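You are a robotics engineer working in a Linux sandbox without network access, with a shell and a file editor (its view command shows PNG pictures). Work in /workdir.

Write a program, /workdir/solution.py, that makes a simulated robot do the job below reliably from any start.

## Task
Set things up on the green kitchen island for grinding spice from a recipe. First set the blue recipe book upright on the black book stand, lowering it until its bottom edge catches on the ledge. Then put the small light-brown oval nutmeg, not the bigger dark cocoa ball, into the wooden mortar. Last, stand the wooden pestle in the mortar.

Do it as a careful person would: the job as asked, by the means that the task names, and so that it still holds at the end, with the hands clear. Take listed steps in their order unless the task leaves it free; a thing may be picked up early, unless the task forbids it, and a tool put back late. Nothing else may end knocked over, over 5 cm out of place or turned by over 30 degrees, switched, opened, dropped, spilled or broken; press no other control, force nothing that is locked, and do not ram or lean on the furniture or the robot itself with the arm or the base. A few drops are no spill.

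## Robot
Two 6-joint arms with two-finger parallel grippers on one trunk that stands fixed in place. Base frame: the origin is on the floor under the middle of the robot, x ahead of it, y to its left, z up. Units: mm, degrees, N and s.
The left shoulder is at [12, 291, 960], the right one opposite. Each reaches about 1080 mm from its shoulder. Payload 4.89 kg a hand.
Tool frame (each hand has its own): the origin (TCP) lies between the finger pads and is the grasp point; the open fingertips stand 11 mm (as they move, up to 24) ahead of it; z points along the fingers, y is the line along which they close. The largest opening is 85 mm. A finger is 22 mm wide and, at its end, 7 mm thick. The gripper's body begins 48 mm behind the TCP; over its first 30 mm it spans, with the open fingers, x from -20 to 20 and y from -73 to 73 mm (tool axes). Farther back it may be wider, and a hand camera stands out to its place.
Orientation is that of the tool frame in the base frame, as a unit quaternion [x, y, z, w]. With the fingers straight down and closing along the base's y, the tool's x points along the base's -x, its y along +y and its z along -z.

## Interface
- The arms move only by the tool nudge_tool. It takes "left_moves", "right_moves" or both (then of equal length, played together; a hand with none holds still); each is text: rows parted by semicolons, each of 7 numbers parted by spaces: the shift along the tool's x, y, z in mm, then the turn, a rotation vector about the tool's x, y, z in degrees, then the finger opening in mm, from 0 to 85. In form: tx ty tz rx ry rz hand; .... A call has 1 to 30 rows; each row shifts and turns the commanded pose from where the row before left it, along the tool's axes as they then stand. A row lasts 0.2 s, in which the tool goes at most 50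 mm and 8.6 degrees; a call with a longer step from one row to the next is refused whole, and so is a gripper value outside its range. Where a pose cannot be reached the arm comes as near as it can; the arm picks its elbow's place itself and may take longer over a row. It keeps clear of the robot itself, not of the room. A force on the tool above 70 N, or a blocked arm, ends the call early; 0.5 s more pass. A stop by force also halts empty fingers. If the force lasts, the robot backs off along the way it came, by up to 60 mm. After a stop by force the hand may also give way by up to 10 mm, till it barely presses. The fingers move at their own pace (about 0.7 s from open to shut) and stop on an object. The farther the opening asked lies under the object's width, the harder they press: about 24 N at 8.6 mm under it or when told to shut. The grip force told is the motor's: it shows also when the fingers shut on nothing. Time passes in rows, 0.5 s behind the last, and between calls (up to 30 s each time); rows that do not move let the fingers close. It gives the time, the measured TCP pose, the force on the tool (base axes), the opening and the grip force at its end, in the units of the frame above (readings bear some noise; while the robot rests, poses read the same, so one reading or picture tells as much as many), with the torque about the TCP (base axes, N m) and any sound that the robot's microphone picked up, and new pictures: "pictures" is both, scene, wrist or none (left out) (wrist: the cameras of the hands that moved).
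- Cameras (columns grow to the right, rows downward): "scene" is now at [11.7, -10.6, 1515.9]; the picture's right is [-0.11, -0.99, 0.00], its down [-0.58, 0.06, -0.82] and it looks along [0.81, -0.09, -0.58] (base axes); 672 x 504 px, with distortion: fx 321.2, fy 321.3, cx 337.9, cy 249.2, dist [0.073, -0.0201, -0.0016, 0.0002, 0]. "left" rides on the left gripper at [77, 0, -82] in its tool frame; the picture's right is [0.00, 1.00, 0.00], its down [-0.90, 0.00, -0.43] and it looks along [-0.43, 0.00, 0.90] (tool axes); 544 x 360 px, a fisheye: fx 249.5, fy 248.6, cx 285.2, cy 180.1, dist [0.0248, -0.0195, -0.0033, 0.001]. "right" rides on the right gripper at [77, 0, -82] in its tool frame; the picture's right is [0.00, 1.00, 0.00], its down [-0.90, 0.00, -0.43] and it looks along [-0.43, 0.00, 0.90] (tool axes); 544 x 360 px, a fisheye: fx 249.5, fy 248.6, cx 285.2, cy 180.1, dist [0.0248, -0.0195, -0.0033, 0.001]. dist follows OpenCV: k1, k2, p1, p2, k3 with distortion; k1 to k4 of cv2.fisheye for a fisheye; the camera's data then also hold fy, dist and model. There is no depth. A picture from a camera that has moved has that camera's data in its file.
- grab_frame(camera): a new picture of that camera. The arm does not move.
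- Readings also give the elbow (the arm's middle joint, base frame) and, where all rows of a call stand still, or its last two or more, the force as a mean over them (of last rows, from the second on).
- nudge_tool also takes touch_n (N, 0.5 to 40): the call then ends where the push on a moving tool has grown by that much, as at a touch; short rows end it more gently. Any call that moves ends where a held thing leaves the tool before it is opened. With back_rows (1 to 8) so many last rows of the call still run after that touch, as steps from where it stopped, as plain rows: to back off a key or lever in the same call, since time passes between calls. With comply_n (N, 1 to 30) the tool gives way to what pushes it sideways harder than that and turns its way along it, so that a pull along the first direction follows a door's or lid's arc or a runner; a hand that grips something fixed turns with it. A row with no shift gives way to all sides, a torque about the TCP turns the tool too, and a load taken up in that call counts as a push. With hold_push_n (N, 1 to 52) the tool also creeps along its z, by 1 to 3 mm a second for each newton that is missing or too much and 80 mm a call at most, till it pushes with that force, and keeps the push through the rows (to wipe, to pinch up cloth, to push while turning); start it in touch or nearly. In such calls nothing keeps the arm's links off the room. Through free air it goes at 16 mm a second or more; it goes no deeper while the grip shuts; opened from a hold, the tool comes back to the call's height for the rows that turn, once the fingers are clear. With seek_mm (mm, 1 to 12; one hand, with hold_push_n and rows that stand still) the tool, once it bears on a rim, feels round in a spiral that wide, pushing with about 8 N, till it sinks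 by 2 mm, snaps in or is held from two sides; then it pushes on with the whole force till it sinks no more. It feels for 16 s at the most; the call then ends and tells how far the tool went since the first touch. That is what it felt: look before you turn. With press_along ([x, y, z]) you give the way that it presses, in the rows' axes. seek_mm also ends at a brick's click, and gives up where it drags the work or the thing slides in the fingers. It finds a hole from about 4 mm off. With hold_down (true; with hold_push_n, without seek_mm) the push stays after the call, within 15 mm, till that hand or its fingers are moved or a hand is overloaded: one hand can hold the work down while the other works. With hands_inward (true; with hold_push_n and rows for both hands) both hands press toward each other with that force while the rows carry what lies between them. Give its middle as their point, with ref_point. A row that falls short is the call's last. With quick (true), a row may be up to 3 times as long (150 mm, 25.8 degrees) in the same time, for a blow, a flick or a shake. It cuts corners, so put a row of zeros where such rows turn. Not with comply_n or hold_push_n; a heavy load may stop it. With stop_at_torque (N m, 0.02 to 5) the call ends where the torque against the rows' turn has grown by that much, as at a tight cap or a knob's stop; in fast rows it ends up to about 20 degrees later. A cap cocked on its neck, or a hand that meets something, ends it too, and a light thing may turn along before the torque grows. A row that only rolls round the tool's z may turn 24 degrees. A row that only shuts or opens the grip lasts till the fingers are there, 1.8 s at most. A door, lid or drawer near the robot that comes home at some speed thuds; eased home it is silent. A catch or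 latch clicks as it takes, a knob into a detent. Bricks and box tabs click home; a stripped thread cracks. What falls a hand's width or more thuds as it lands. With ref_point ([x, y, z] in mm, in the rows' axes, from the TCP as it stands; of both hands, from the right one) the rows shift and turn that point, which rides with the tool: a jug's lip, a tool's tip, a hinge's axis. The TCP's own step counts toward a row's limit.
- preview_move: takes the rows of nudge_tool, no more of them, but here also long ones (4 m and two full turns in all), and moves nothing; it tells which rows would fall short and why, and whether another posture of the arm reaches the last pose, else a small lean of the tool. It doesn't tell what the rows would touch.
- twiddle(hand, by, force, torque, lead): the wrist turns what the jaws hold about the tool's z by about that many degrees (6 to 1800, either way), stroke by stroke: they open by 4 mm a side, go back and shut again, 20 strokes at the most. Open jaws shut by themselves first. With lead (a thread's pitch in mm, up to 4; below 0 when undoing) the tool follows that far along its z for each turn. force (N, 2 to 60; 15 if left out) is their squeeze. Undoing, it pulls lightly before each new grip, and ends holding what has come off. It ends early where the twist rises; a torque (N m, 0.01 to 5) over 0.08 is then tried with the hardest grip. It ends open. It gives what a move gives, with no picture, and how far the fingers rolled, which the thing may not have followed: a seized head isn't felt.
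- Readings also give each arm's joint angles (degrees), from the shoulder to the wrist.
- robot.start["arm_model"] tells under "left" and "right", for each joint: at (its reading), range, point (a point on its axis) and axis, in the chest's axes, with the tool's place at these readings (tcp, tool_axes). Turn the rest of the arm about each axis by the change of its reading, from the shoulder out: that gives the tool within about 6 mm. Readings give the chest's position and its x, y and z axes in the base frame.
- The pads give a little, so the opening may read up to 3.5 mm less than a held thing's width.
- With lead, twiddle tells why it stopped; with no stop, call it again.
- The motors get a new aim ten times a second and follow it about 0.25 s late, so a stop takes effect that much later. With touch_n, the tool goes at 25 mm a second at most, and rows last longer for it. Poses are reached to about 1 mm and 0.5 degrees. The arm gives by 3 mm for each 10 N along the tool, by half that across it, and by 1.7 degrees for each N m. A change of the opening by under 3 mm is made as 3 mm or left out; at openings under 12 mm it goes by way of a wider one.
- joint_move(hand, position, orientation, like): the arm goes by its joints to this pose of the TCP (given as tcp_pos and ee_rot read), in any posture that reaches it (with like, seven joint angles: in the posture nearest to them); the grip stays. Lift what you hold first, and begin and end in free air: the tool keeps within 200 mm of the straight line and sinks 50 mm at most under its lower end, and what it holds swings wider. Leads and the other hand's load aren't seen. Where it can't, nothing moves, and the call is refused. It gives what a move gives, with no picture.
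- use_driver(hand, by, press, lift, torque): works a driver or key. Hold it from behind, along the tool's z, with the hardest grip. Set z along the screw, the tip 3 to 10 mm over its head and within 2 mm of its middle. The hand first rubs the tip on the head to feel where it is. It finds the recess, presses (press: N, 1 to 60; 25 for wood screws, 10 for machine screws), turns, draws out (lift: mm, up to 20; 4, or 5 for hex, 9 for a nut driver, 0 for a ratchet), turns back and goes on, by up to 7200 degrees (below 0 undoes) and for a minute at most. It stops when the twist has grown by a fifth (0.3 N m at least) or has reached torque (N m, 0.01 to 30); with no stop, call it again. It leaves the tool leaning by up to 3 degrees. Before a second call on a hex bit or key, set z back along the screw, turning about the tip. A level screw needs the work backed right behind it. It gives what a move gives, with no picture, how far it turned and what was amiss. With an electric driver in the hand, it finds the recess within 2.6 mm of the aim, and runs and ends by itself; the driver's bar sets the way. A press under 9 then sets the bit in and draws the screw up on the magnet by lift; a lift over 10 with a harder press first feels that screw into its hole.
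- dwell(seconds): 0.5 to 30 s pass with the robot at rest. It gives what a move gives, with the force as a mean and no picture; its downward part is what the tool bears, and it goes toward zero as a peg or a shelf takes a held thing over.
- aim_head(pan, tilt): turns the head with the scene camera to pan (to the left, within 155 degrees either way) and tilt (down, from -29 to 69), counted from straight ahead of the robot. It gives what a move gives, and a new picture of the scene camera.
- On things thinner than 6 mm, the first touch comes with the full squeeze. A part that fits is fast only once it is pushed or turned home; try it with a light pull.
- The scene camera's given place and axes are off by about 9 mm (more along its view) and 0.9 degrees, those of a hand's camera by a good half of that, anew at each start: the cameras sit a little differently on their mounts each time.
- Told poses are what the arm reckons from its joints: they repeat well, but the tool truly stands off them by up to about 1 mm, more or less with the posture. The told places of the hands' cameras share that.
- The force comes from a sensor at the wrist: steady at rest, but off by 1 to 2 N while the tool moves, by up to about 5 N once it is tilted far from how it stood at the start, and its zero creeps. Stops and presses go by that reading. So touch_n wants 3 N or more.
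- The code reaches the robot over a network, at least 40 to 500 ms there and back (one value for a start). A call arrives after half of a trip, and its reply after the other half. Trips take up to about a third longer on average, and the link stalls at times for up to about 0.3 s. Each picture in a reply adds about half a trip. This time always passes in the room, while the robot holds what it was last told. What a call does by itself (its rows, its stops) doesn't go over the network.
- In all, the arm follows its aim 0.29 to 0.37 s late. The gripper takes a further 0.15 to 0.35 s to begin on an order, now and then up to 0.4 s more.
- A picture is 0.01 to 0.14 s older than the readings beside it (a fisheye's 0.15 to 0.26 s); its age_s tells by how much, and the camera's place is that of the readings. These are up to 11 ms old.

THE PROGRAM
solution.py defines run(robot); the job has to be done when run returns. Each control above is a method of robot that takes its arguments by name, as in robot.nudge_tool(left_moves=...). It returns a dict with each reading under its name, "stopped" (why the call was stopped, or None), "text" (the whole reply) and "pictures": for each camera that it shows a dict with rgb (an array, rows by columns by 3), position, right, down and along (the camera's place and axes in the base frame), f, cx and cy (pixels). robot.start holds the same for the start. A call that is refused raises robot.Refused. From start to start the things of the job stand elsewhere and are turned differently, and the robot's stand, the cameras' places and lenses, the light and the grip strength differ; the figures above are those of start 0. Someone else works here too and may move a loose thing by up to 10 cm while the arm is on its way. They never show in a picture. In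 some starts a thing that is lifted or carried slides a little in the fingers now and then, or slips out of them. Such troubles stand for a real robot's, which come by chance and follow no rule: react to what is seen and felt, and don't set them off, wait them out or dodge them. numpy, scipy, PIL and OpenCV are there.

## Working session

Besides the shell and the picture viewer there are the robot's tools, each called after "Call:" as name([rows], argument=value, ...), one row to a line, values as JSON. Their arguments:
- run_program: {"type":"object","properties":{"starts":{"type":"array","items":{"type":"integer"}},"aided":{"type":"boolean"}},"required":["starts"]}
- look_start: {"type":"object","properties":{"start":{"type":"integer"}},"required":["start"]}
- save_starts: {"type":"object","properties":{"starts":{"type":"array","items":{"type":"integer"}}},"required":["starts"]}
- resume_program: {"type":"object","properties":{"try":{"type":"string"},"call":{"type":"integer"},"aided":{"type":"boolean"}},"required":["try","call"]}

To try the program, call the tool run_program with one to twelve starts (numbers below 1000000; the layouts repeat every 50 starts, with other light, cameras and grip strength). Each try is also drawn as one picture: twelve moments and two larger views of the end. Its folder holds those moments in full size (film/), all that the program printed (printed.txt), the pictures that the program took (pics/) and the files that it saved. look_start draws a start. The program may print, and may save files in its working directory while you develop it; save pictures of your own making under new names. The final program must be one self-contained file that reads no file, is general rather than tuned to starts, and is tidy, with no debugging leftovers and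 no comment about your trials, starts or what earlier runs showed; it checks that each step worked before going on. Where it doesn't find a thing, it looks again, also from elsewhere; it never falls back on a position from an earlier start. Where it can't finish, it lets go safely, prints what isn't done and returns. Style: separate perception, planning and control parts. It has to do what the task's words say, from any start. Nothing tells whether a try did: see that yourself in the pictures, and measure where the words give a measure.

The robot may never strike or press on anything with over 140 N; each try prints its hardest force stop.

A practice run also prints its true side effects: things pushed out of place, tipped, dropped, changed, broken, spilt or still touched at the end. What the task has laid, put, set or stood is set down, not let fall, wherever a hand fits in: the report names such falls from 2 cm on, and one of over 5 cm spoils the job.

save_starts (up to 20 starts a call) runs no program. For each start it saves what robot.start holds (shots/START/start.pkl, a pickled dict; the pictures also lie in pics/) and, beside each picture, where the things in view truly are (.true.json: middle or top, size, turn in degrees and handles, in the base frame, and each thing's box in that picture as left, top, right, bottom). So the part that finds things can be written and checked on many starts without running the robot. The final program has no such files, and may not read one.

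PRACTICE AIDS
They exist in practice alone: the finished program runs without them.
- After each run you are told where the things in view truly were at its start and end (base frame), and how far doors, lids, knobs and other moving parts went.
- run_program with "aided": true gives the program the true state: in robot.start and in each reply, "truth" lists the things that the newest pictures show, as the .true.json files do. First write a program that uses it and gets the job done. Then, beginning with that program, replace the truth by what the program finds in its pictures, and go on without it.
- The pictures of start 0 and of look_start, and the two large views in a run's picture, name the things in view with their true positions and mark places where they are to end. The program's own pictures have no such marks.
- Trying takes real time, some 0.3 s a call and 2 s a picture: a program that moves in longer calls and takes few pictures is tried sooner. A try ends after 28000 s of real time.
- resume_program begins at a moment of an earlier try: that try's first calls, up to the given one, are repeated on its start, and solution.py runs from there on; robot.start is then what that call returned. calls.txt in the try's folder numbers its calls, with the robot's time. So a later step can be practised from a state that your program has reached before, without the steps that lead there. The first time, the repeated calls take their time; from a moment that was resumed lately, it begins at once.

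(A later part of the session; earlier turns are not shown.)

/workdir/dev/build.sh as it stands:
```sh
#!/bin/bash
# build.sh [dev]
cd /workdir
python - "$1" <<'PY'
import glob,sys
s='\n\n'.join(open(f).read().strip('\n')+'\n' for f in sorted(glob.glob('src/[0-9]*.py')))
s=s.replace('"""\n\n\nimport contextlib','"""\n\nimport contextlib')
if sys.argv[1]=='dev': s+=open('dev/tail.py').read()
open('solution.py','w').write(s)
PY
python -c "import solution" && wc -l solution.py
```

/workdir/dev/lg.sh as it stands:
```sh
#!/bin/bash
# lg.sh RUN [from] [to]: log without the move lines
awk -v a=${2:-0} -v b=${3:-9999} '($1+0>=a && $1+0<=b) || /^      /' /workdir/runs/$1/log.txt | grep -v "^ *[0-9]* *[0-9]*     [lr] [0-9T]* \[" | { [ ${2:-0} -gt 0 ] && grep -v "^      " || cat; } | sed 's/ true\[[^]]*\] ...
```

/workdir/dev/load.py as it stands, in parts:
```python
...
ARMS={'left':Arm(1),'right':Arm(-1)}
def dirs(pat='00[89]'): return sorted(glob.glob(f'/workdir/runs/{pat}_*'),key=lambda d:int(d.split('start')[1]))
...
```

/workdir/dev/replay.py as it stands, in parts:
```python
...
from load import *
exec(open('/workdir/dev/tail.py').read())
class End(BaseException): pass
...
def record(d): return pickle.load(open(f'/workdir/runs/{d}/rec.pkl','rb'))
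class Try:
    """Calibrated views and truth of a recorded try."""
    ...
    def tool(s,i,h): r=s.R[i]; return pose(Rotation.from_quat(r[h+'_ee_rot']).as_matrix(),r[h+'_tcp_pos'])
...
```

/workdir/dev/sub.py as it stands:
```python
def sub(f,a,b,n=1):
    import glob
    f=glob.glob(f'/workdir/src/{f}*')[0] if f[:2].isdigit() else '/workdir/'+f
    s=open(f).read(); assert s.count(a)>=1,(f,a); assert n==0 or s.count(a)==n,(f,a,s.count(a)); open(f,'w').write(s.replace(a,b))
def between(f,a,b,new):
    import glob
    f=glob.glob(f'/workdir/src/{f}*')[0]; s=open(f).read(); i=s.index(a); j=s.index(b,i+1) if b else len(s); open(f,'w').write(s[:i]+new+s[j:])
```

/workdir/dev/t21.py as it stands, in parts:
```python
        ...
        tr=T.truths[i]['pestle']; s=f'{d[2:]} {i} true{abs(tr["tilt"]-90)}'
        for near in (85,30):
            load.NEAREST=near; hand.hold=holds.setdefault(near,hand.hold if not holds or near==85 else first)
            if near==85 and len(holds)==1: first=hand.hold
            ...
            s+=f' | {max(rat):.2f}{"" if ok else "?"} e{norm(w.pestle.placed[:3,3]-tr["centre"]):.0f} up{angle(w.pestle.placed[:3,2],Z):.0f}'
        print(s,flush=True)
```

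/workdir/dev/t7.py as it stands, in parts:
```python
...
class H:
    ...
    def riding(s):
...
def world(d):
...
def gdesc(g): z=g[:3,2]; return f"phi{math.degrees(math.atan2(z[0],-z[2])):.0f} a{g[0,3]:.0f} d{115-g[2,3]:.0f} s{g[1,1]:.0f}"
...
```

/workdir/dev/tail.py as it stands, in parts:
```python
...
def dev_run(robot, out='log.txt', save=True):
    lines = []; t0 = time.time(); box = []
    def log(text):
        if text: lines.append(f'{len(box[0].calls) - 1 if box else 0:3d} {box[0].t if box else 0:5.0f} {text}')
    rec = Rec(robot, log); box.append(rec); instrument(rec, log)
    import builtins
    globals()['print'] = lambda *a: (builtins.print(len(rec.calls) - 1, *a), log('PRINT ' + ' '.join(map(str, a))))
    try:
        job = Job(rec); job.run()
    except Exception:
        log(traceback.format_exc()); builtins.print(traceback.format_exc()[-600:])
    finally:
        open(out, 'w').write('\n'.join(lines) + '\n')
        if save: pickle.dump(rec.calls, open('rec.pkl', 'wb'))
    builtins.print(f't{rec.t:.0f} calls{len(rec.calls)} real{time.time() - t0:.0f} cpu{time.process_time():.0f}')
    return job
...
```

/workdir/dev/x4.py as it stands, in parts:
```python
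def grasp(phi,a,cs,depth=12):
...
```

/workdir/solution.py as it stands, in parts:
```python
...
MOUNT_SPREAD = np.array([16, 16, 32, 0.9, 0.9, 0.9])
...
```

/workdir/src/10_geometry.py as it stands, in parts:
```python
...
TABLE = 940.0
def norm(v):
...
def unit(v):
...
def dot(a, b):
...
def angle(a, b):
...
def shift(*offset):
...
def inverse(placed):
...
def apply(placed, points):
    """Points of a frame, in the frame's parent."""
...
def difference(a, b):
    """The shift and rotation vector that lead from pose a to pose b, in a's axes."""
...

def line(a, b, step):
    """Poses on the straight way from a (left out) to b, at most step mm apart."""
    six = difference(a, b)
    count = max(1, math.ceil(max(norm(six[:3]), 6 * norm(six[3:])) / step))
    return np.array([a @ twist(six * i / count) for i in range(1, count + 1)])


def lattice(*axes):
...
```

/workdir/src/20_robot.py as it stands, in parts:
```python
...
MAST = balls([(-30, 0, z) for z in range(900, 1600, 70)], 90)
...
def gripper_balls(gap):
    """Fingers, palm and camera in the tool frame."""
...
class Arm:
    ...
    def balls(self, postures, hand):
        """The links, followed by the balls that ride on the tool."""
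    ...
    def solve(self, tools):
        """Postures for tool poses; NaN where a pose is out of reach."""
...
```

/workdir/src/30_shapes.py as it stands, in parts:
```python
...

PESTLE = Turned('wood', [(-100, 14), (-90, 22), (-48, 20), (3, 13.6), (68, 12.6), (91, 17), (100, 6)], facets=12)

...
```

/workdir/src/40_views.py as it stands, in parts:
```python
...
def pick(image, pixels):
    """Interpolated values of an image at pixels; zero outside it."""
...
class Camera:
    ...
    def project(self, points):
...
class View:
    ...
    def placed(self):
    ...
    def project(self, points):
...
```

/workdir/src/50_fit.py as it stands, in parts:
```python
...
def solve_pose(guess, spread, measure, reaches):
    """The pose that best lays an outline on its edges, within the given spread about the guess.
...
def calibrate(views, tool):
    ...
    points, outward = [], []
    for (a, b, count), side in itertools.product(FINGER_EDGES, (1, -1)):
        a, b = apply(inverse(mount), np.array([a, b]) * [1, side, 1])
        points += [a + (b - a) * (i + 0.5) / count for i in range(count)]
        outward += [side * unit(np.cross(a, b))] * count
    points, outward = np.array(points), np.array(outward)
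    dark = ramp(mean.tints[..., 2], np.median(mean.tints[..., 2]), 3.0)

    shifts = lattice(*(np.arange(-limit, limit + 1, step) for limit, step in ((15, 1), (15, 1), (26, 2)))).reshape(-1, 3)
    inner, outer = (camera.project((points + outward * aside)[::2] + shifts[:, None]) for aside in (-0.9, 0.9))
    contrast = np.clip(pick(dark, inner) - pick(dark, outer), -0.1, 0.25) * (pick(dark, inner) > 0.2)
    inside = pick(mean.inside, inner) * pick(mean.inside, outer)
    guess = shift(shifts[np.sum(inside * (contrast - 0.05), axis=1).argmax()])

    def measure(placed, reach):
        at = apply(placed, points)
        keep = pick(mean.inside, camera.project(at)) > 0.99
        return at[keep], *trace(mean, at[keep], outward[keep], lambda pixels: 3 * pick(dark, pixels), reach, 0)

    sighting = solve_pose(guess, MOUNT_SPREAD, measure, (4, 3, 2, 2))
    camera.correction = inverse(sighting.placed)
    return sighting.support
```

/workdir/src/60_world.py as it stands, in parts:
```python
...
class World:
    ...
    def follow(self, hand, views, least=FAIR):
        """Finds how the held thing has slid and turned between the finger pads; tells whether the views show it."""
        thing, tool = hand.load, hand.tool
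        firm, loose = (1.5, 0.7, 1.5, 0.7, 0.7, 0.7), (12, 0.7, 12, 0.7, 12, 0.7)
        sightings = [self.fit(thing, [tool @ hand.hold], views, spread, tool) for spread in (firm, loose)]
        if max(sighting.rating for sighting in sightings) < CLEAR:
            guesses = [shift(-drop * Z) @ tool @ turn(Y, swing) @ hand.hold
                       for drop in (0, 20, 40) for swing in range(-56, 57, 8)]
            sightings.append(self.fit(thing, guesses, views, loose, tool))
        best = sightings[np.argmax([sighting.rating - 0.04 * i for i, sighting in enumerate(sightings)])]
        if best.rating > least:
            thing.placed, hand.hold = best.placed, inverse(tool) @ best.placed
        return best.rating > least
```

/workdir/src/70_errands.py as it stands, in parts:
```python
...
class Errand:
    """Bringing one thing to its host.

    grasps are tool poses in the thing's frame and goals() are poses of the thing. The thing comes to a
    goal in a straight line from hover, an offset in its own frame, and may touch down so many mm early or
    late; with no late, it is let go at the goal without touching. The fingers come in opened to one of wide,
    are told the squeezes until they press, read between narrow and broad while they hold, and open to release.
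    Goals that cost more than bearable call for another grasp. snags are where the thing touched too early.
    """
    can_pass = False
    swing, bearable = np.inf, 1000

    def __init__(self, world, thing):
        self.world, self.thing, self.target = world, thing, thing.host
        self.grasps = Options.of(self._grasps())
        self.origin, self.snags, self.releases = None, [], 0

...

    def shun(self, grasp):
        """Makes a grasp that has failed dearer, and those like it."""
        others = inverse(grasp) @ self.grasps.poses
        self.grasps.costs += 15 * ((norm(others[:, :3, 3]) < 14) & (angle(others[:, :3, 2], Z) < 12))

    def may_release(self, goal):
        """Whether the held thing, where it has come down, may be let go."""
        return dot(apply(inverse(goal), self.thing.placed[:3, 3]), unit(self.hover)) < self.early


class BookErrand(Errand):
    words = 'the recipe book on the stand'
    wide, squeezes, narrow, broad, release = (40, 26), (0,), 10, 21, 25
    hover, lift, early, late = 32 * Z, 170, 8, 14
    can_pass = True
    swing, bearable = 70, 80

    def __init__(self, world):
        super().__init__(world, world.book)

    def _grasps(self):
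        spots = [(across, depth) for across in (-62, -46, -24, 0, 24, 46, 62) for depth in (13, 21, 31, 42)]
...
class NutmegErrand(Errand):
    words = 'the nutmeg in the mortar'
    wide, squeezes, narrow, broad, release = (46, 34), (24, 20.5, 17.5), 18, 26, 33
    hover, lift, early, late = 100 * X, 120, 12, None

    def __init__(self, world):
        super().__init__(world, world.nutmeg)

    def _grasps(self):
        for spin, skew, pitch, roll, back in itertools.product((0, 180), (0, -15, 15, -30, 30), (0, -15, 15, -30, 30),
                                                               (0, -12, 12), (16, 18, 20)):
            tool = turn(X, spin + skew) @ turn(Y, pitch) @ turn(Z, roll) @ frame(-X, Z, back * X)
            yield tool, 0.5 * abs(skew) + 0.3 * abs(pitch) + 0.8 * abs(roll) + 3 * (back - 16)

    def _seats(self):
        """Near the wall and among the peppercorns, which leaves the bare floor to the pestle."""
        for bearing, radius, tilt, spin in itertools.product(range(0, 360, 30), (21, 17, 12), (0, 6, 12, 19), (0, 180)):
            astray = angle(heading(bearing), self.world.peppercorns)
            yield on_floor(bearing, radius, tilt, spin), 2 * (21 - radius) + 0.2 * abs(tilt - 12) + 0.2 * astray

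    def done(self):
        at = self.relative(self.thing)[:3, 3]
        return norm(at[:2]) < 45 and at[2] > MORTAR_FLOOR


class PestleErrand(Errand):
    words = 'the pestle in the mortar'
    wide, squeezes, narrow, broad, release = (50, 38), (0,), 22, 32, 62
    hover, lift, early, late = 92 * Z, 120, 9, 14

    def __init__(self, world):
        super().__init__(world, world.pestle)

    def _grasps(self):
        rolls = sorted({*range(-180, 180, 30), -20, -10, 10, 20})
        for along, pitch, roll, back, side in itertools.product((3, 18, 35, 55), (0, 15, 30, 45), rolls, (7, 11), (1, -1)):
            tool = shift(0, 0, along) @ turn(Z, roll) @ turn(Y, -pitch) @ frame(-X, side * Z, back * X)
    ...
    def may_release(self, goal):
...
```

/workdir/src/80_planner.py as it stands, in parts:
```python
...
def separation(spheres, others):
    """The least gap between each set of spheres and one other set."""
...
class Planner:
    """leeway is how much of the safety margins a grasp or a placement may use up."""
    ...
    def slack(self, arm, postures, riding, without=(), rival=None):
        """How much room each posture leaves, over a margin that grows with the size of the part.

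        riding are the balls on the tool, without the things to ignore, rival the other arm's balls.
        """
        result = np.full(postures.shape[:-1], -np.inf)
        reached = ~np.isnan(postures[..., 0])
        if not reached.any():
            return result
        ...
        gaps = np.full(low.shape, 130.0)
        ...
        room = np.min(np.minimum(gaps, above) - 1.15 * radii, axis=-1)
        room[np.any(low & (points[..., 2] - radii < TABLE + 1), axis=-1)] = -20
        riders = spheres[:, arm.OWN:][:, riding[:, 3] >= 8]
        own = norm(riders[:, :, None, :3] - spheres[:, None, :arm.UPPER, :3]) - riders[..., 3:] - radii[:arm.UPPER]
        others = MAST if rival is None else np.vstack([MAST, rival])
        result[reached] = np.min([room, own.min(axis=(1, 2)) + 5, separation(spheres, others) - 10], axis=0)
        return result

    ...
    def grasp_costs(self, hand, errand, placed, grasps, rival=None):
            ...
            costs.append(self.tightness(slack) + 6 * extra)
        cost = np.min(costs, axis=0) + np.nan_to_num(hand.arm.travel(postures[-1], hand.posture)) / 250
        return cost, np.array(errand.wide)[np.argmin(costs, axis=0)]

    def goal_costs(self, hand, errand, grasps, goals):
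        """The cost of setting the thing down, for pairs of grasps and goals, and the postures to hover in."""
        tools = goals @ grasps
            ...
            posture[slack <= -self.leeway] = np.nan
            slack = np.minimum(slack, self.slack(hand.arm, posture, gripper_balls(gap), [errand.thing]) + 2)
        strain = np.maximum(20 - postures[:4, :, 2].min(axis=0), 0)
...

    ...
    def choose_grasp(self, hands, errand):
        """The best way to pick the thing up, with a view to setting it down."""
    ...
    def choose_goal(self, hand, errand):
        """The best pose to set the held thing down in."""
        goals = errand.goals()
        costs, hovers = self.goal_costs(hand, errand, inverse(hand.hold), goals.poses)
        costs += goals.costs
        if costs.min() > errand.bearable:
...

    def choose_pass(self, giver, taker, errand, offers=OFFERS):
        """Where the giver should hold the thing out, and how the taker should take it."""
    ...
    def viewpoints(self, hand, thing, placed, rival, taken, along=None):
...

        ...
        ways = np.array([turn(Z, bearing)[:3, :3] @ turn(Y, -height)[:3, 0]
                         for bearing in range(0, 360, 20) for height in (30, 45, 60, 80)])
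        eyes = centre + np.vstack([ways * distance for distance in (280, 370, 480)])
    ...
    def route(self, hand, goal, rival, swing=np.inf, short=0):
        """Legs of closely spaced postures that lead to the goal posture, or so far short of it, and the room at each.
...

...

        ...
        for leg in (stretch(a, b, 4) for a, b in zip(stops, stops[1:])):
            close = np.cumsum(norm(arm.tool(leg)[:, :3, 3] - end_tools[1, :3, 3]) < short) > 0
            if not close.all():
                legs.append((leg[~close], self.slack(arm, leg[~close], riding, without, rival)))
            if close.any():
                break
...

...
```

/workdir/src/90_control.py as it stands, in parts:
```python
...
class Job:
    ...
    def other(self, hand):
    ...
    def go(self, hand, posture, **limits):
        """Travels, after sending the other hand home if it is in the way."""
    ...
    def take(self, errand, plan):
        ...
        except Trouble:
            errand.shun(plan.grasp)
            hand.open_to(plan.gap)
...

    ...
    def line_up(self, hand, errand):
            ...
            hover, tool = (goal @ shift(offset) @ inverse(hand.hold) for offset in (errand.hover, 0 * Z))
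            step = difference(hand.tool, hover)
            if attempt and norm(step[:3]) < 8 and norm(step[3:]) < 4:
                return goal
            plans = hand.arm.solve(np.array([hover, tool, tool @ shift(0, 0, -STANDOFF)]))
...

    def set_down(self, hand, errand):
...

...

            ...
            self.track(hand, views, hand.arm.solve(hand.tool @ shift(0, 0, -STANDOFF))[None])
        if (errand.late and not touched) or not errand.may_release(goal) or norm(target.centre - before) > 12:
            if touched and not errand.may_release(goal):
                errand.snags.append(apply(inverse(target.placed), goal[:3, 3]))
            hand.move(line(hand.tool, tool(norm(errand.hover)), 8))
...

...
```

View /workdir/view/a.png

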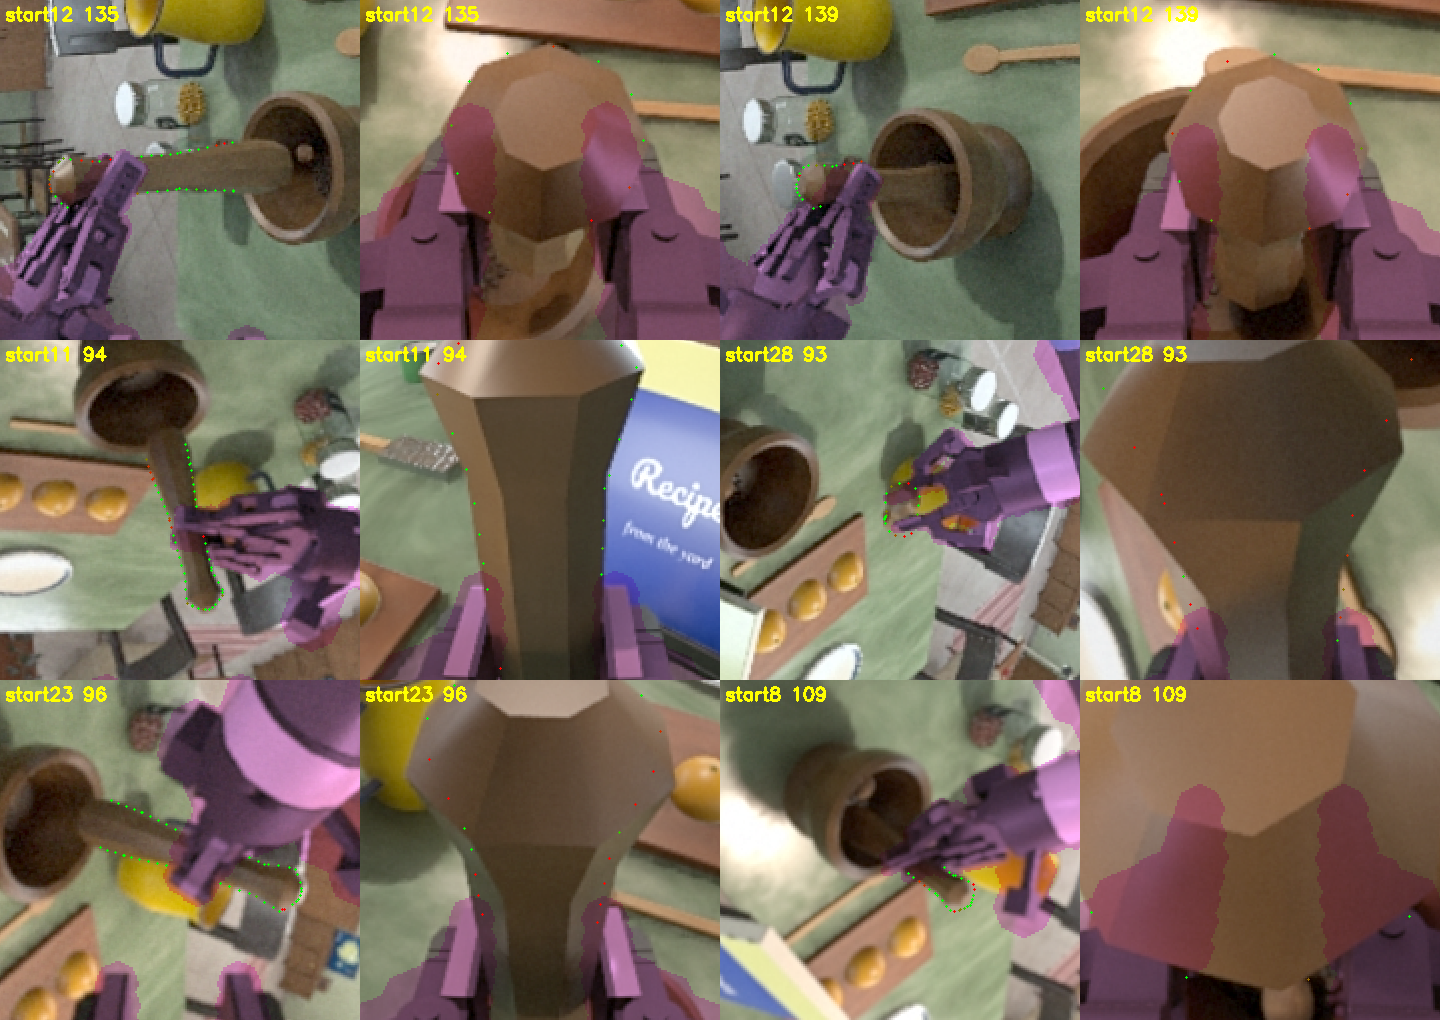

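```bash
cd /workdir/dev; cat > /tmp/ed.py <<'E'
import sys; sys.path.insert(0,'/workdir/dev')
from sub import *
sub('30',"(91, 17), (100, 6)]","(91, 17), (100, 8)]")
sub('60',"best = sightings[np.argmax([sighting.rating - 0.04 * i for i, sighting in enumerate(sightings)])]",
 "doubts = np.array([0, 0.5, 0.8][:len(sightings)]) / math.sqrt(sightings[0].seen + 10)\n        best = sightings[np.argmax([sighting.rating for sighting in sightings] - doubts)]")
sub('10','''def line(a, b, step):''','''def close(a, b):
    six = difference(a, b)
    return norm(six[:3]) < 8 and norm(six[3:]) < 4


def line(a, b, step):''')
sub('80','''    def goal_costs(self, hand, errand, grasps, goals):
        """The cost of setting the thing down, for pairs of grasps and goals, and the postures to hover in."""''','''    def goal_costs(self, hand, errand, grasps, goals, favour=0):
        """The cost of setting the thing down, for pairs of grasps and goals, and the postures to hover in."""''')
sub('80',"gripper_balls(gap), [errand.thing]) + 2)","gripper_balls(gap), [errand.thing]) + 2 + favour)")
sub('80','''        """The best pose to set the held thing down in."""
        goals = errand.goals()
        costs, hovers = self.goal_costs(hand, errand, inverse(hand.hold), goals.poses)
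''','''        """The best pose to set the held thing down in; one that it hovers over already is not given up lightly."""
        goals = errand.goals()
        below = np.array([close(errand.thing.placed, goal @ shift(errand.hover)) for goal in goals.poses])
        costs, hovers = self.goal_costs(hand, errand, inverse(hand.hold), goals.poses, 3 * below)
''')
sub('80',"            close = np.cumsum(","            near = np.cumsum(")
sub('80',"""            if not close.all():
                legs.append((leg[~close], self.slack(arm, leg[~close], riding, without, rival)))
            if close.any():""","""            if not near.all():
                legs.append((leg[~near], self.slack(arm, leg[~near], riding, without, rival)))
            if near.any():""")
sub('90',"""            step = difference(hand.tool, hover)
            if attempt and norm(step[:3]) < 8 and norm(step[3:]) < 4:
""","""            if attempt and close(thing.placed, goal @ shift(errand.hover)):
""")
sub('70','''    def may_release(self, goal):
        """Whether the held thing, where it has come down, may be let go."""
        return dot(apply(inverse(goal), self.thing.placed[:3, 3]), unit(self.hover)) < self.early
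''','''    def is_down(self, goal):
        return dot(apply(inverse(goal), self.thing.placed[:3, 3]), unit(self.hover)) < self.early

    def is_true(self, goal):
        """Whether the held thing points the way it should."""
        return angle(self.thing.placed[:3, 2], goal[:3, 2]) < self.askew
''')
sub('70','''    def may_release(self, goal):
        return super().may_release(goal) and angle(self.thing.placed[:3, 2], Z) < 3.5

''','')
sub('70',"hover, lift, early, late = 32 * Z, 170, 8, 14","hover, lift, early, late, askew = 32 * Z, 170, 8, 14, 8")
sub('70',"hover, lift, early, late = 100 * X, 120, 12, None","hover, lift, early, late, askew = 100 * X, 120, 12, None, 180")
sub('70',"hover, lift, early, late = 92 * Z, 120, 9, 14","hover, lift, early, late, askew = 92 * Z, 120, 9, 14, 3.5")
sub('70',"""    late; with no late, it is let go at the goal without touching. The fingers""","""    late and so many degrees askew; with no late, it is let go at the goal without touching. The fingers""")
sub('90',"""        if (errand.late and not touched) or not errand.may_release(goal) or norm(target.centre - before) > 12:
            if touched and not errand.may_release(goal):
""","""        down, true = errand.is_down(goal), errand.is_true(goal)
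        if not (down and true) or (errand.late and not touched) or norm(target.centre - before) > 12:
            if true and not down:
""")
sub('80',"for height in (30, 45, 60, 80)])","for height in (18, 30, 45, 60, 80)])")
sub('dev/tail.py',"cpu{time.process_time():.0f}')","cpu{time.process_time():.0f} mem{__import__(\"resource\").getrusage(0).ru_maxrss // 1024}')")
sub('dev/t21.py',"for near in (85,30):","for near in (30,):")
sub('dev/t21.py',"hand.hold=holds.setdefault(near,hand.hold if not holds or near==85 else first)","pass")
sub('dev/t21.py',"        print(s,flush=True)","        if norm(w.pestle.placed[:3,3]-tr['centre'])>4 or not ok: print(s,flush=True)")
E
python /tmp/ed.py;  (timeout 560 python t21.py 0 > /tmp/a0 2>&1 & timeout 560 python t21.py 1 > /tmp/a1 2>&1; wait); cat /tmp/a0 /tmp/a1
```

```text
6_start11 90 true45 | 0.53 e7 up86
6_start11 94 true0 | 0.64 e5 up1
6_start11 98 true0 | 0.55 e5 up1
6_start2 90 true38 | 0.61 e6 up68
7_start20 96 true33 | 0.57 e9 up75
7_start20 100 true8 | 0.54 e6 up10
7_start20 103 true1 | 0.58 e6 up0
7_start26 91 true16 | 0.39? e0 up48
7_start28 93 true20 | 0.50 e10 up64
6_start10 122 true12 | 0.45 e12 up55
6_start12 139 true2 | 0.48 e9 up2
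7_start19 134 true0 | 0.58 e4 up3
7_start23 92 true68 | 0.55 e6 up79
7_start23 96 true1 | 0.64 e5 up0
7_start23 100 true0 | 0.49 e6 up0
```

```bash
cd /workdir; dev/lg.sh 017_start16 26 240 | grep -v "follow True\|goal at" | cut -c1-130
```

```text
 26 59 chart 0.89/578 0.82/520 0.81/343 0.77/807 0.87/373 0.81/242
 26 59 PICK_UP book
 26 59 grasp left cost269 gap26 at[-68 0 94] z[ 0.94 0. -0.34] phi70 s-1
 31 84 locate book v2 True [0.62/206] err[-1 0 -1] yaw-90.0 tilt12 up29
 34 95 SET_DOWN book
 34 95 PASS_OVER book
 34 95 pass right cost191 gap40 at[44 0 5] z[-1. 0. -0.] phi-90 s-1
 40 114 pass right cost189 gap40 at[44 0 5] z[-1. 0. -0.] phi-90 s-1
 48 146 SET_DOWN book
 48 146 PASS_OVER book
 48 146 pass left cost160 gap40 at[68 0 94] z[-0.9 0. -0.44] phi-64 s1
 52 157 pass left cost157 gap40 at[68 0 94] z[-0.9 0. -0.44] phi-64 s1
 57 177 PRINT Trying again: the fingers met something on their way to the book.
 57 177 SET_DOWN book
 57 177 PASS_OVER book
 57 177 pass left cost167 gap40 at[68 0 94] z[-0.9 0. -0.44] phi-64 s1
 63 195 pass left cost172 gap40 at[68 0 94] z[-0.9 0. -0.44] phi-64 s1
 68 215 PRINT Trying again: the fingers met something on their way to the book.
 68 215 SET_DOWN book
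 68 215 PASS_OVER book
 68 215 pass left cost182 gap40 at[68 0 94] z[-0.9 0. -0.44] phi-64 s1
 74 234 pass left cost186 gap40 at[68 0 94] z[-0.9 0. -0.44] phi-64 s1
 79 253 PRINT Trying again: the fingers met something on their way to the book.
 79 253 SET_DOWN book
 79 253 PASS_OVER book
 79 253 pass left cost196 gap40 at[68 0 94] z[-0.9 0. -0.44] phi-64 s1
 85 270 pass left cost201 gap40 at[68 0 94] z[-0.9 0. -0.44] phi-64 s1
 90 290 PRINT Trying again: the fingers met something on their way to the book.
 90 290 SET_DOWN book
 90 290 PASS_OVER book
 90 290 pass left cost211 gap40 at[68 0 94] z[-0.9 0. -0.44] phi-64 s1
 96 308 pass left cost215 gap40 at[68 0 94] z[-0.9 0. -0.44] phi-64 s1
101 328 PRINT Trying again: the fingers met something on their way to the book.
101 328 SET_DOWN book
101 328 PASS_OVER book
101 328 pass left cost225 gap40 at[68 0 94] z[-0.9 0. -0.44] phi-64 s1
107 347 pass left cost230 gap40 at[68 0 94] z[-0.9 0. -0.44] phi-64 s1
112 366 PRINT Trying again: the fingers met something on their way to the book.
112 366 SET_DOWN book
112 366 PASS_OVER book
112 366 pass left cost228 gap40 at[62 0 73] z[-0.71 0. -0.71] phi-45 s1
118 384 pass left cost232 gap40 at[62 0 73] z[-0.71 0. -0.71] phi-45 s1
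126 419 SET_DOWN book
126 419 PASS_OVER book
126 419 pass right cost192 gap40 at[-44 0 50] z[ 0.97 0. -0.26] phi75 s-1
130 429 pass right cost191 gap40 at[-44 0 50] z[ 0.97 0. -0.26] phi75 s-1
138 462 SET_DOWN book
138 462 PASS_OVER book
138 462 pass left cost154 gap40 at[68 0 94] z[-0.97 0. -0.24] phi-76 s-1
142 475 pass left cost154 gap40 at[68 0 94] z[-0.97 0. -0.24] phi-76 s1
149 500 SET_DOWN book
154 517 locate stand v2 True [0.70/134] err[0 0 0] yaw93.0 tilt0 up0
154 517 PASS_OVER book
154 517 pass right cost193 gap40 at[-46 0 73] z[ 0.97 0. -0.26] phi75 s1
159 536 pass right cost191 gap40 at[-46 0 73] z[ 0.97 0. -0.26] phi75 s1
166 564 SET_DOWN book
166 564 PASS_OVER book
166 564 pass left cost152 gap40 at[68 0 94] z[-0.97 0. -0.24] phi-76 s1
170 578 pass left cost153 gap40 at[68 0 94] z[-0.97 0. -0.24] phi-76 s1
177 607 SET_DOWN book
181 620 locate stand v2 True [0.67/164] err[0 0 0] yaw93.0 tilt0 up0
181 620 PASS_OVER book
181 620 pass right cost193 gap40 at[-46 0 73] z[ 0.97 0. -0.26] phi75 s1
185 637 pass right cost190 gap40 at[-44 0 5] z[ 1. 0. -0.] phi90 s1
192 665 SET_DOWN book
192 665 PASS_OVER book
192 665 pass left cost152 gap40 at[68 0 94] z[-0.97 0. -0.24] phi-76 s1
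196 679 pass left cost152 gap40 at[68 0 94] z[-0.97 0. -0.24] phi-76 s1
203 707 SET_DOWN book
207 721 locate stand v2 True [0.74/173] err[ 0 -1 0] yaw93.0 tilt0 up0
210 725 locate stand v2 True [0.68/158] err[0 0 0] yaw93.0 tilt0 up0
214 731 locate stand v2 True [0.64/162] err[0 0 0] yaw93.0 tilt0 up0
218 739 locate book v2 True [0.22/216 s0.55/139 0.55/139] err[ 3 -4 4] yaw93.0 tilt7 up25
218 739 PICK_UP book
218 739 PRINT Trying again: no hand can take the book where it lies.
226 762 locate book v4 True [0.77/548] err[ 1 -2 -1] yaw93.0 tilt7 up25
226 762 PICK_UP nutmeg
226 762 grasp right cost16 gap46 at[16 0 0] z[-1. 0. 0.] phi-90 s1
231 778 locate nutmeg v2 True [0.72/80] err[ 0 -1 0] yaw107.0 tilt0 up90 pep9/7.3
236 793 SET_DOWN nutmeg
240 804 locate mortar v2 True [0.77/153] err[ 1 -1 0] yaw-143.0 tilt0 up0 pep20/18.6
```

```bash
cd /workdir; awk '($1>=52 && $1<=57) || ($1>=142 && $1<=154) || ($1>=203 && $1<=218)' runs/017_start16/log.txt | cut -c1-210; cd dev; cat > t23.py <<'E'
from replay import *
np.set_printoptions(suppress=True,linewidth=170,precision=1)
T=Try(sys.argv[1])
for i,(n,kw,x) in enumerate(T.C):
    if x.get('stopped') and int(sys.argv[2])<=i<=int(sys.argv[3]):
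        r=T.R[i]; S={h:ARMS[h].balls(np.delete(r[h+'_joint angles'],2),gripper_balls(r[h+'_finger_gap'])) for h in ARMS}
        L,R_=S['left'],S['right']
        D=cdist(L[:,:3],R_[:,:3])-L[:,3:]-R_[:,3]; a,b=np.unravel_index(D.argmin(),D.shape)
        print(i,x['stopped'][:30],x['stopped'][70:110],D.min().round(1),a-34,b-34,apply(inverse(T.tool(i,'left')),L[a,:3]),apply(inverse(T.tool(i,'right')),R_[b,:3]), r['left_joint angles'])
E
python t23.py 017_start16 50 70
```

```text
 52   157   follow True [0.77/160 0.78/160] [ 0.1 -0.2 -0.   0.1  0.1 -0.1] err[ 0 -1 -1] true[ 519  131 1131] yaw-150.0 tilt2
 52   157   pass left cost157 gap40 at[68  0 94] z[-0.9   0.   -0.44] phi-64 s1
 53   167     l 30 [ 452  120 1375] g40.0/40.3 0.0N F[-0.8, 2.2, -1.4] 
 54   170     l 11 [ 414   16 1256] g40.0/40.3 0.0N F[-0.2, 2.9, -1.0] 
 55   170   follow True [0.78/224 0.79/224] [ 0.1  0.5  0.1 -0.   0.1 -0.4] err[ 0 -1 -1] true[ 519  131 1131] yaw-150.0 tilt2
 56   174     l 23T [ 447   45 1236] g40.0/40.3 0.1N F[-0.5, 2.0, -0.6] 
 57   177     l 8 [ 413   17 1256] g40.0/40.3 0.1N F[0.2, 3.0, -1.3] 
 57   177 PRINT Trying again: the fingers met something on their way to the recipe book.
 57   177 SET_DOWN recipe book
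 57   177 PASS_OVER recipe book
 57   177   pass left cost167 gap40 at[68  0 94] z[-0.9   0.   -0.44] phi-64 s1
142   475   follow True [0.66/232 0.69/231] [-2.4  0.  -0.7 -0.3 -2.4  0.4] err[ 0 -1  1] true[ 522   -2 1256] yaw120.0 tilt18
142   475   pass left cost154 gap40 at[68  0 94] z[-0.97  0.   -0.24] phi-76 s1
143   481     l 14 [ 443  136 1366] g40.0/40.3 0.1N F[0.2, 1.2, -0.6] 
144   481   follow True [0.75/339 0.75/339] [ 0.4  0.1  0.  -0.2 -0.3  0. ] err[ 0 -1  1] true[ 522   -2 1256] yaw120.0 tilt18
145   487     l 23T [ 487   60 1348] g40.0/40.3 0.1N F[0.1, 1.1, -0.3] 
146   489     l 1 [ 487   60 1348] g0.00/16.1 41.8N F[-0.6, 0.7, -0.3] 
147   491     r 1 [ 542  -38 1310] g40.0/40.3 0.1N F[0.5, 0.0, -2.3] 
148   495     r 18T [ 586 -113 1333] g40.0/40.3 0.1N F[0.2, 0.4, -1.5] 
149   500     r 19 [ 401 -451 1350] g40.0/40.3 0.1N F[0.2, -0.7, 0.5] 
149   500 SET_DOWN recipe book
149   500   goal at[ 22  -2 121] up16
150   508     l 30 [ 906   69 1371] g0.00/16.1 41.9N F[-0.3, 0.5, -3.1] 
151   510     l 7 [ 938   51 1299] g0.00/16.1 41.0N F[0.5, 0.4, -3.8] 
152   517     r 21 [ 889 -115 1222] g40.0/40.3 0.1N F[1.9, 1.3, 0.1] 
154   517   locate book stand v2 True [0.70/134] err[0 0 0] true[1010  -56 1041] yaw93.0 tilt0 up0
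154   517   follow True [0.23/123 0.66/111] [ -3.8  -0.1   4.3  -0.1 -11.8  -0.3] err[ 0 -1  1] true[ 977    8 1191] yaw107.0 tilt11
154   517 PASS_OVER recipe book
154   517   pass right cost193 gap40 at[-46   0  73] z[ 0.97  0.   -0.26] phi75 s1
203   707     r 26 [ 397 -450 1353] g40.0/40.3 0.0N F[-0.1, -0.3, 1.1] 
203   707 SET_DOWN recipe book
203   707   goal at[ 22  -2 121] up16
204   715     l 29 [ 928   79 1287] g0.00/16.1 41.6N F[0.2, 0.8, -3.5] 
205   721     r 21 [ 885 -113 1220] g40.0/40.3 0.0N F[1.6, 1.9, 0.5] 
207   721   locate book stand v2 True [0.74/173] err[ 0 -1  0] true[1010  -56 1041] yaw93.0 tilt0 up0
207   721   follow True [0.43/125 0.73/120] [-8.3 -0.5  7.7 -0.1 -0.5 -0.2] err[ 1 -1  1] true[ 983   21 1187] yaw106.0 tilt3
207   721   goal at[ 12  -2 121] up16
208   725     l 11 [ 959   20 1192] g0.00/16.1 41.5N F[0.2, 1.0, -3.1] 
210   725   locate book stand v2 True [0.68/158] err[0 0 0] true[1010  -56 1041] yaw93.0 tilt0 up0
210   725   follow True [0.63/91 0.63/92] [-1.   0.   0.4 -0.1 -0.2 -0.1] err[ 0 -1  0] true[1003  -45 1091] yaw102.0 tilt2
210   725   goal at[ 12  -2 121] up16
211   729     l 6T [ 964   21 1173] g0.00/16.1 42.0N F[-0.1, 0.4, -3.0] 
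212   731     l 13T [ 966   21 1166] g0.00/16.1 42.2N F[-0.1, 0.6, 0.5] stopped in row 7 (left hand): the force on the tool changed by as much as was asked; the commanded pose now lies on the row's line, as far
214   731   locate book stand v2 True [0.64/162] err[0 0 0] true[1010  -56 1041] yaw93.0 tilt0 up0
214   731   follow True [0.64/90 0.65/90] [-0.4  0.1  0.2  0.   0.  -0.1] err[ 1  0 -1] true[1010  -45 1065] yaw102.0 tilt2
215   734     l 1 [ 966   21 1166] g25.0/25.7 0.2N F[-0.1, 0.8, -0.4] 
216   739     l 19T [ 942  105 1185] g25.0/25.2 0.0N F[-0.2, 0.4, -0.7] 
218   739   locate recipe book v2 True [0.22/216 s0.55/139 0.55/139] err[ 3 -4  4] true[1007  -39 1059] yaw93.0 tilt7 up25
218   739 PICK_UP recipe book
218   739 PRINT Trying again: no hand can take the recipe book where it lies.
```

```bash
cd /workdir/dev; cat > t24.py <<'E'
from replay import *
np.set_printoptions(suppress=True,linewidth=170,precision=1)
C=record('017_start16'); R=[]; r={}
for n,kw,x in C: r={**r,**x}; R.append(r)
for i in (54,56):
    r=R[i]; print(r['left_joint angles'],r['right_joint angles'],r['left_tcp_pos'],r['left_ee_rot'],r['stopped'])
    S={h:ARMS[h].balls(np.delete(r[h+'_joint angles'],2),gripper_balls(r[h+'_finger_gap'])) for h in ARMS}
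    L,R_=S['left'],S['right']
    D=cdist(L[:,:3],R_[:,:3])-L[:,3:]-R_[:,3]; a,b=np.unravel_index(D.argmin(),D.shape); print('other',D.min(),a,b)
    D=cdist(L[:,:3],MAST[:,:3])-L[:,3:]-MAST[:,3]; a,b=np.unravel_index(D.argmin(),D.shape); print('mast',D.min(),a,b,L[a])
    D=cdist(L[34:,:3],L[:25,:3])-L[34:,3:]-L[:25,3]; a,b=np.unravel_index(D.argmin(),D.shape); print('own',D.min(),a,b)
print(C[56][1]['left_moves'][:200])
print([k for k in C[56][2]])
E
python t24.py; sed -n 55,58p ../runs/017_start16/calls.txt; ls ../runs/017_start16
```

```text
[57.8, 9.6, 0.0, 79.7, 73.3, 154.5, -94.1] [45.1, 26.7, 0.0, 114.4, 231.2, 104.7, 19.8] [413.9, 16.4, 1255.7] [0.83, 0.131, 0.465, -0.277] None
other 23.05290263527033 33 9
mast 77.29476632477056 32 7 [ 176.3  -53.7 1383.8   46. ]
own 22.570298694943688 5 22
[53.3, 7.3, 0.0, 87.6, 88.2, 155.4, -104.5] [45.1, 26.7, 0.0, 114.4, 231.2, 104.7, 19.8] [446.7, 44.7, 1236.4] [0.83, 0.131, 0.465, -0.277] None
other 45.350234841310225 80 42
mast 99.63068426107907 32 6 [ 202.2  -28.5 1348.1   46. ]
own 20.205040390150955 108 21
0.021 -0.195 3.927 -0.037 -0.007 -0.056 40.000;0.021 -0.198 3.927 -0.037 -0.007 -0.056 40.000;0.022 -0.200 3.927 -0.037 -0.007 -0.056 40.000;0.023 -0.203 3.926 -0.037 -0.007 -0.056 40.000;0.023 -0.205
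['stopped', 't', 'left_tcp_pos', 'left_ee_rot', 'left_wrist_force', 'left_torque', 'left_finger_gap', 'left_grip_force', 'left_joint angles', 'left_elbow', 'left hand out of reach, approached as far as the arm can', 'right_tcp_pos', 'right_ee_rot', 'right_wrist_force', 'right_torque', 'right_finger_gap', 'right_grip_force', 'right_joint angles', 'right_elbow', "left joints allow a turn about the tool's z of", 'chest position', 'chest axes', 'head pan, tilt', 'truth', 'pictures']
55 170.3 s grab_frame
56 174.4 s nudge_tool
57 177.0 s nudge_tool
58 187.5 s nudge_tool
calls.txt
film
film.png
log.txt
pics
printed.txt
rec.pkl
solution.py
```

```bash
cd /workdir/dev; cat > t25.py <<'E'
from replay import *
np.set_printoptions(suppress=True,linewidth=170,precision=0)
rows=[]
for d in sorted(glob.glob('/workdir/runs/01[4567]_*')):
    d=d.split('/')[-1]
    if not os.path.exists(f'/workdir/runs/{d}/rec.pkl'): continue
    C=record(d); r={}
    for i,(n,kw,x) in enumerate(C):
        r={**r,**x}
        if n!='nudge_tool': continue
        h='left' if 'left_moves' in kw else 'right'; o='left' if h=='right' else 'right'
        S={k:ARMS[k].balls(np.delete(r[k+'_joint angles'],2),gripper_balls(r[k+'_finger_gap'])) for k in ARMS}; L=S[h]
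        g=lambda A,B:(cdist(A[:,:3],B[:,:3])-A[:,3:]-B[:,3])
        D=g(L[34:],L[:25]); flag=[k for k in x if 'reach' in k or 'short' in k or 'clear' in k]
        rows.append((d,i,h,D.min().round(),tuple(map(int,np.unravel_index(D.argmin(),D.shape))),g(L,MAST).min().round(),g(L,S[o]).min().round(),np.delete(r[h+'_joint angles'],2),[(k[:40],x[k]) for k in flag]))
for q in rows:
    if q[-1]: print(*q)
for k in (3,5,6):
    print('lowest',k)
    for q in sorted([q for q in rows if not q[-1]],key=lambda q:q[k])[:6]: print(*q)
E
python t25.py | cut -c1-230
```

```text
014_start5 118 left 51.0 (5, 24) 152.0 464.0 [-2. 60.  1. 70. 83. -3.] [('left hand out of reach, approached as fa', 'row 12 (row 12: joint 3 at its end (1 is at the shoulder); short by 7.0 mm and 0.0 degrees)')]
015_start4 46 right 51.0 (5, 24) 166.0 144.0 [-14.  44.   4. -21.  45.  16.] [('right hand out of reach, approached as f', 'row 11 (row 11: joint 3 at its end (1 is at the shoulder); short by 6.0 mm and 0.0 degrees)')]
017_start16 56 left 20.0 (108, 21) 100.0 45.0 [  53.    7.   88.   88.  155. -104.] [('left hand out of reach, approached as fa', "row 14 (row 14: the arm would meet the robot's body; short by 4.0 mm and 0.0 degrees)")]
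017_start16 67 left 20.0 (108, 21) 96.0 47.0 [  54.    8.   87.   88.  156. -104.] [('left hand out of reach, approached as fa', "row 12 (row 12: the arm would meet the robot's body; short by 4.0 mm and 0.0 degrees)")]
017_start16 78 left 20.0 (108, 21) 102.0 46.0 [  53.    7.   88.   90.  155. -106.] [('left hand out of reach, approached as fa', "row 15 (row 15: the arm would meet the robot's body; short by 4.0 mm and 0.0 degrees)")]
017_start16 89 left 21.0 (108, 21) 96.0 48.0 [  54.    7.   87.   88.  155. -104.] [('left hand out of reach, approached as fa', "row 12 (row 12: the arm would meet the robot's body; short by 4.0 mm and 0.0 degrees)")]
017_start16 100 left 20.0 (108, 21) 97.0 48.0 [  54.    7.   87.   88.  155. -105.] [('left hand out of reach, approached as fa', "row 13 (row 13: the arm would meet the robot's body; short by 4.0 mm and 0.0 degrees)")]
017_start16 111 left 20.0 (108, 21) 98.0 49.0 [  54.    8.   86.   86.  156. -103.] [('left hand out of reach, approached as fa', "row 13 (row 13: the arm would meet the robot's body; short by 4.0 mm and 0.0 degrees)")]
lowest 3
017_start16 65 left 22.0 (5, 22) 76.0 20.0 [ 58.  10.  80.  74. 155. -95.] []
017_start16 68 left 22.0 (5, 22) 78.0 19.0 [ 58.  10.  80.  73. 155. -94.] []
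017_start16 87 left 22.0 (5, 22) 76.0 20.0 [ 58.  10.  80.  74. 155. -95.] []
017_start16 90 left 22.0 (5, 22) 75.0 21.0 [ 58.   9.  81.  75. 155. -95.] []
017_start16 101 left 22.0 (5, 22) 76.0 20.0 [ 58.   9.  80.  74. 155. -94.] []
017_start16 109 left 22.0 (5, 22) 78.0 19.0 [ 58.  10.  79.  73. 155. -95.] []
lowest 5
017_start16 136 left 48.0 (5, 23) 15.0 109.0 [  57.  -10.  101.  132.  109. -160.] []
015_start7 80 right 48.0 (5, 23) 28.0 158.0 [  55.  -10.  131.  196.  109. -154.] []
017_start16 157 right 43.0 (5, 23) 37.0 57.0 [ 61.  28.  29.  67. 120.  95.] []
017_start29 29 left 51.0 (5, 24) 49.0 64.0 [50. 36. 14. 77. 91. 94.] []
016_start0 58 right 36.0 (5, 22) 50.0 109.0 [ 58.   8.  59.  83. 134.  79.] []
017_start29 38 left 51.0 (5, 24) 51.0 63.0 [50. 34. 17. 79. 91. 94.] []
lowest 6
016_start13 75 left 26.0 (6, 21) 111.0 -12.0 [ 40.  13.  63.  67. 134. -77.] []
016_start13 48 left 28.0 (6, 21) 113.0 -11.0 [ 39.  12.  64.  68. 134. -78.] []
016_start13 49 left 26.0 (6, 21) 110.0 -11.0 [ 40.  13.  62.  66. 134. -77.] []
016_start13 57 left 27.0 (6, 21) 111.0 -11.0 [ 40.  13.  63.  67. 134. -78.] []
016_start13 84 left 27.0 (6, 21) 111.0 -11.0 [ 39.  13.  63.  67. 134. -77.] []
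016_start13 130 left 51.0 (5, 24) 113.0 -11.0 [ 34.  30.  35.  51. 103. -54.] []
```

```bash
cd /workdir/dev; cat > /tmp/ed.py <<'E'
import sys; sys.path.insert(0,'/workdir/dev')
from sub import *
between('70',"    def shun(self, grasp):","    def is_down(","")
sub('70',"self.origin, self.snags, self.releases = None, [], 0","self.origin, self.misses, self.snags, self.releases = None, [], [], 0")
sub('70',"Goals that cost more than bearable call for another grasp. snags are where the thing touched too early.","Goals that cost more than bearable call for another grasp. misses are the tool poses of grasps that failed,\n    and snags the places where the thing touched too early.")
sub('90',"errand.shun(plan.grasp)","errand.misses.append(tool)")
sub('80',"""hand.posture)) / 250
        return cost,""","""hand.posture)) / 250
        for miss in errand.misses:
            cost += 20 * ((norm((tools - miss)[:, :3, 3]) < 16) & (angle(tools[:, :3, 2], miss[:3, 2]) < 12))
        return cost,""")
sub('80',"""        room[np.any(low & (points[..., 2] - radii < TABLE + 1), axis=-1)] = -20
        riders""","""        riders""")
sub('80',"""        others = MAST if""","""        room[(own.min(axis=(1, 2)) < 27) | np.any(low & (points[..., 2] - radii < TABLE + 1), axis=-1)] = -20
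        others = MAST if""")
sub('80',"result[reached] = np.min([room, own.min(axis=(1, 2)) + 5, separation(spheres, others) - 10], axis=0)","result[reached] = np.minimum(room, separation(spheres, others) - 10)")
sub('50',"""    shifts = lattice(*(np.arange(-limit, limit + 1, step) for limit, step in ((15, 1), (15, 1), (26, 2)))).reshape(-1, 3)
    inner, outer = (camera.project((points + outward * aside)[::2] + shifts[:, None]) for aside in (-0.9, 0.9))
    contrast = np.clip(pick(dark, inner) - pick(dark, outer), -0.1, 0.25) * (pick(dark, inner) > 0.2)
    inside = pick(mean.inside, inner) * pick(mean.inside, outer)
    guess = shift(shifts[np.sum(inside * (contrast - 0.05), axis=1).argmax()])

""","""    def merits(shifts):
        inner, outer = (camera.project((points + outward * aside)[::2] + shifts[:, None]) for aside in (-0.9, 0.9))
        contrast = np.clip(pick(dark, inner) - pick(dark, outer), -0.1, 0.25) * (pick(dark, inner) > 0.2)
        return np.sum(pick(mean.inside, inner) * pick(mean.inside, outer) * (contrast - 0.05), axis=1)

""")
sub('50',"""    sighting = solve_pose(guess, MOUNT_SPREAD, measure, (4, 3, 2, 2))
    camera.correction = inverse(sighting.placed)
    return sighting.support""","""    trials = lattice(range(-15, 16), range(-15, 16), range(-26, 27, 2)).reshape(31, -1, 3)
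    guess = shift(trials.reshape(-1, 3)[np.argmax([merits(row) for row in trials])])
    camera.correction = inverse(solve_pose(guess, MOUNT_SPREAD, measure, (4, 3, 2, 2)).placed)""")
E
python /tmp/ed.py; ./build.sh dev; time python t7.py "[0,7,12,15,16,20]"
```

```text
1823 solution.py
 0 | r 42 g40 phi-75 a46 d21 s1 ->10 L4/1072 sl13 t3 | l 16 g46  ->9 L2/368 sl24 t2 | l 13 g50  ->0 L3/640 sl16 t1
 7 | l 47 g26 phi60 a-62 d31 s1 ->7 L4/1104 sl13 t3 | l 17 g46  ->11 L2/632 sl26 t2 | l 35 g38  ->0 L2/824 sl1 t1
12 | l 103 g26 phi70 a-68 d21 s1 pass 20 phi-45 a62 d42 s-1 ->9 L3/1140 sl20 t8 | l 17 g46  ->10 L2/840 sl25 t2 | l 24 g50  ->0 L3/884 sl5 t1
15 | r 29 g26 phi-15 a0 d31 s-1 ->6 L6/1584 sl10 t4 | l 17 g46  ->12 L2/468 sl24 t3 !!no hand can take the pestle where it lies
16 | l 270 g26 phi70 a-68 d21 s-1 pass 191 phi-90 a44 d110 s-1 pass 197 phi-64 a68 d21 s1 !!there is no free way for the arm | l 25 g46  ->17 L2/924 sl25 t2 | l 14 g50  ->0 L3/788 sl8 t1
20 | r 40 g26 phi-45 a0 d21 s-1 ->8 L5/1772 sl10 t3 | l 15 g46  ->11 L2/472 sl25 t2 | l 25 g50  ->0 L2/660 sl-2 t1
real	0m58.310s
user	1m0.459s
sys	0m0.809s
```

```bash
cd /workdir/dev; cat > t26.py <<'E'
from t7 import *
d=[d for d in dirs() if d.endswith('start16')][0]; w=world(d); P=Planner(w); e=BookErrand(w); hs=[H('left'),H('right')]; other=lambda h:hs[h is hs[0]]
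g=P.choose_grasp(hs,e); h=g.hand; h.load=e.thing; h.hold=inverse(g.grasp); h.gap=15; h.posture=h.arm.solve(shift(0,0,25)@e.thing.placed@g.grasp)
for k in range(2):
    q,g=P.choose_pass(h,other(h),e); T=h.arm.tool(q)@h.hold; print(gdesc(g.grasp),g.cost,T[:3,3],T[:3,0])
    h.load=None; h.posture=H(h.name).posture; h=g.hand; h.load=e.thing; h.hold=inverse(g.grasp); h.gap=15; h.posture=h.arm.solve(T@g.grasp)
goal=P.choose_goal(h,e); q=h.arm.solve(goal@shift(e.hover)@inverse(h.hold)); print(h.posture,q,P.slack(h.arm,np.array([h.posture,q]),h.riding(),[e.thing]))
for sw in (70,70,70,90,90,110,110,np.inf,np.inf):
    t=time.time()
    try: r=P.route(h,q,other(h).balls(),sw); print(sw,len(r),sum(len(x) for x,_ in r)*4,time.time()-t)
    except NoWay: print(sw,'no',time.time()-t)
E
python t26.py
```

```text
phi-90 a44 d110 s-1 190.92808621393667 [ 520. -130. 1260.] [-0. -1.  0.]
phi-64 a68 d21 s1 197.1478585294788 [ 520. -130. 1260.] [-1.  0. -0.]
[  59.    13.7   74.2  134.5  140.4 -143.9] [  3.8  62.7  18.  121.5  33.9 118.5] [46.   5.7]
70 no 7.1679699420928955
70 no 6.932194471359253
70 3 2788 7.276864290237427
90 4 2164 6.382642030715942
90 5 3192 3.5368456840515137
110 3 1468 0.41324329376220703
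110 2 1504 0.4487764835357666
inf 2 1448 0.8288576602935791
inf 2 1428 0.357158899307251
```

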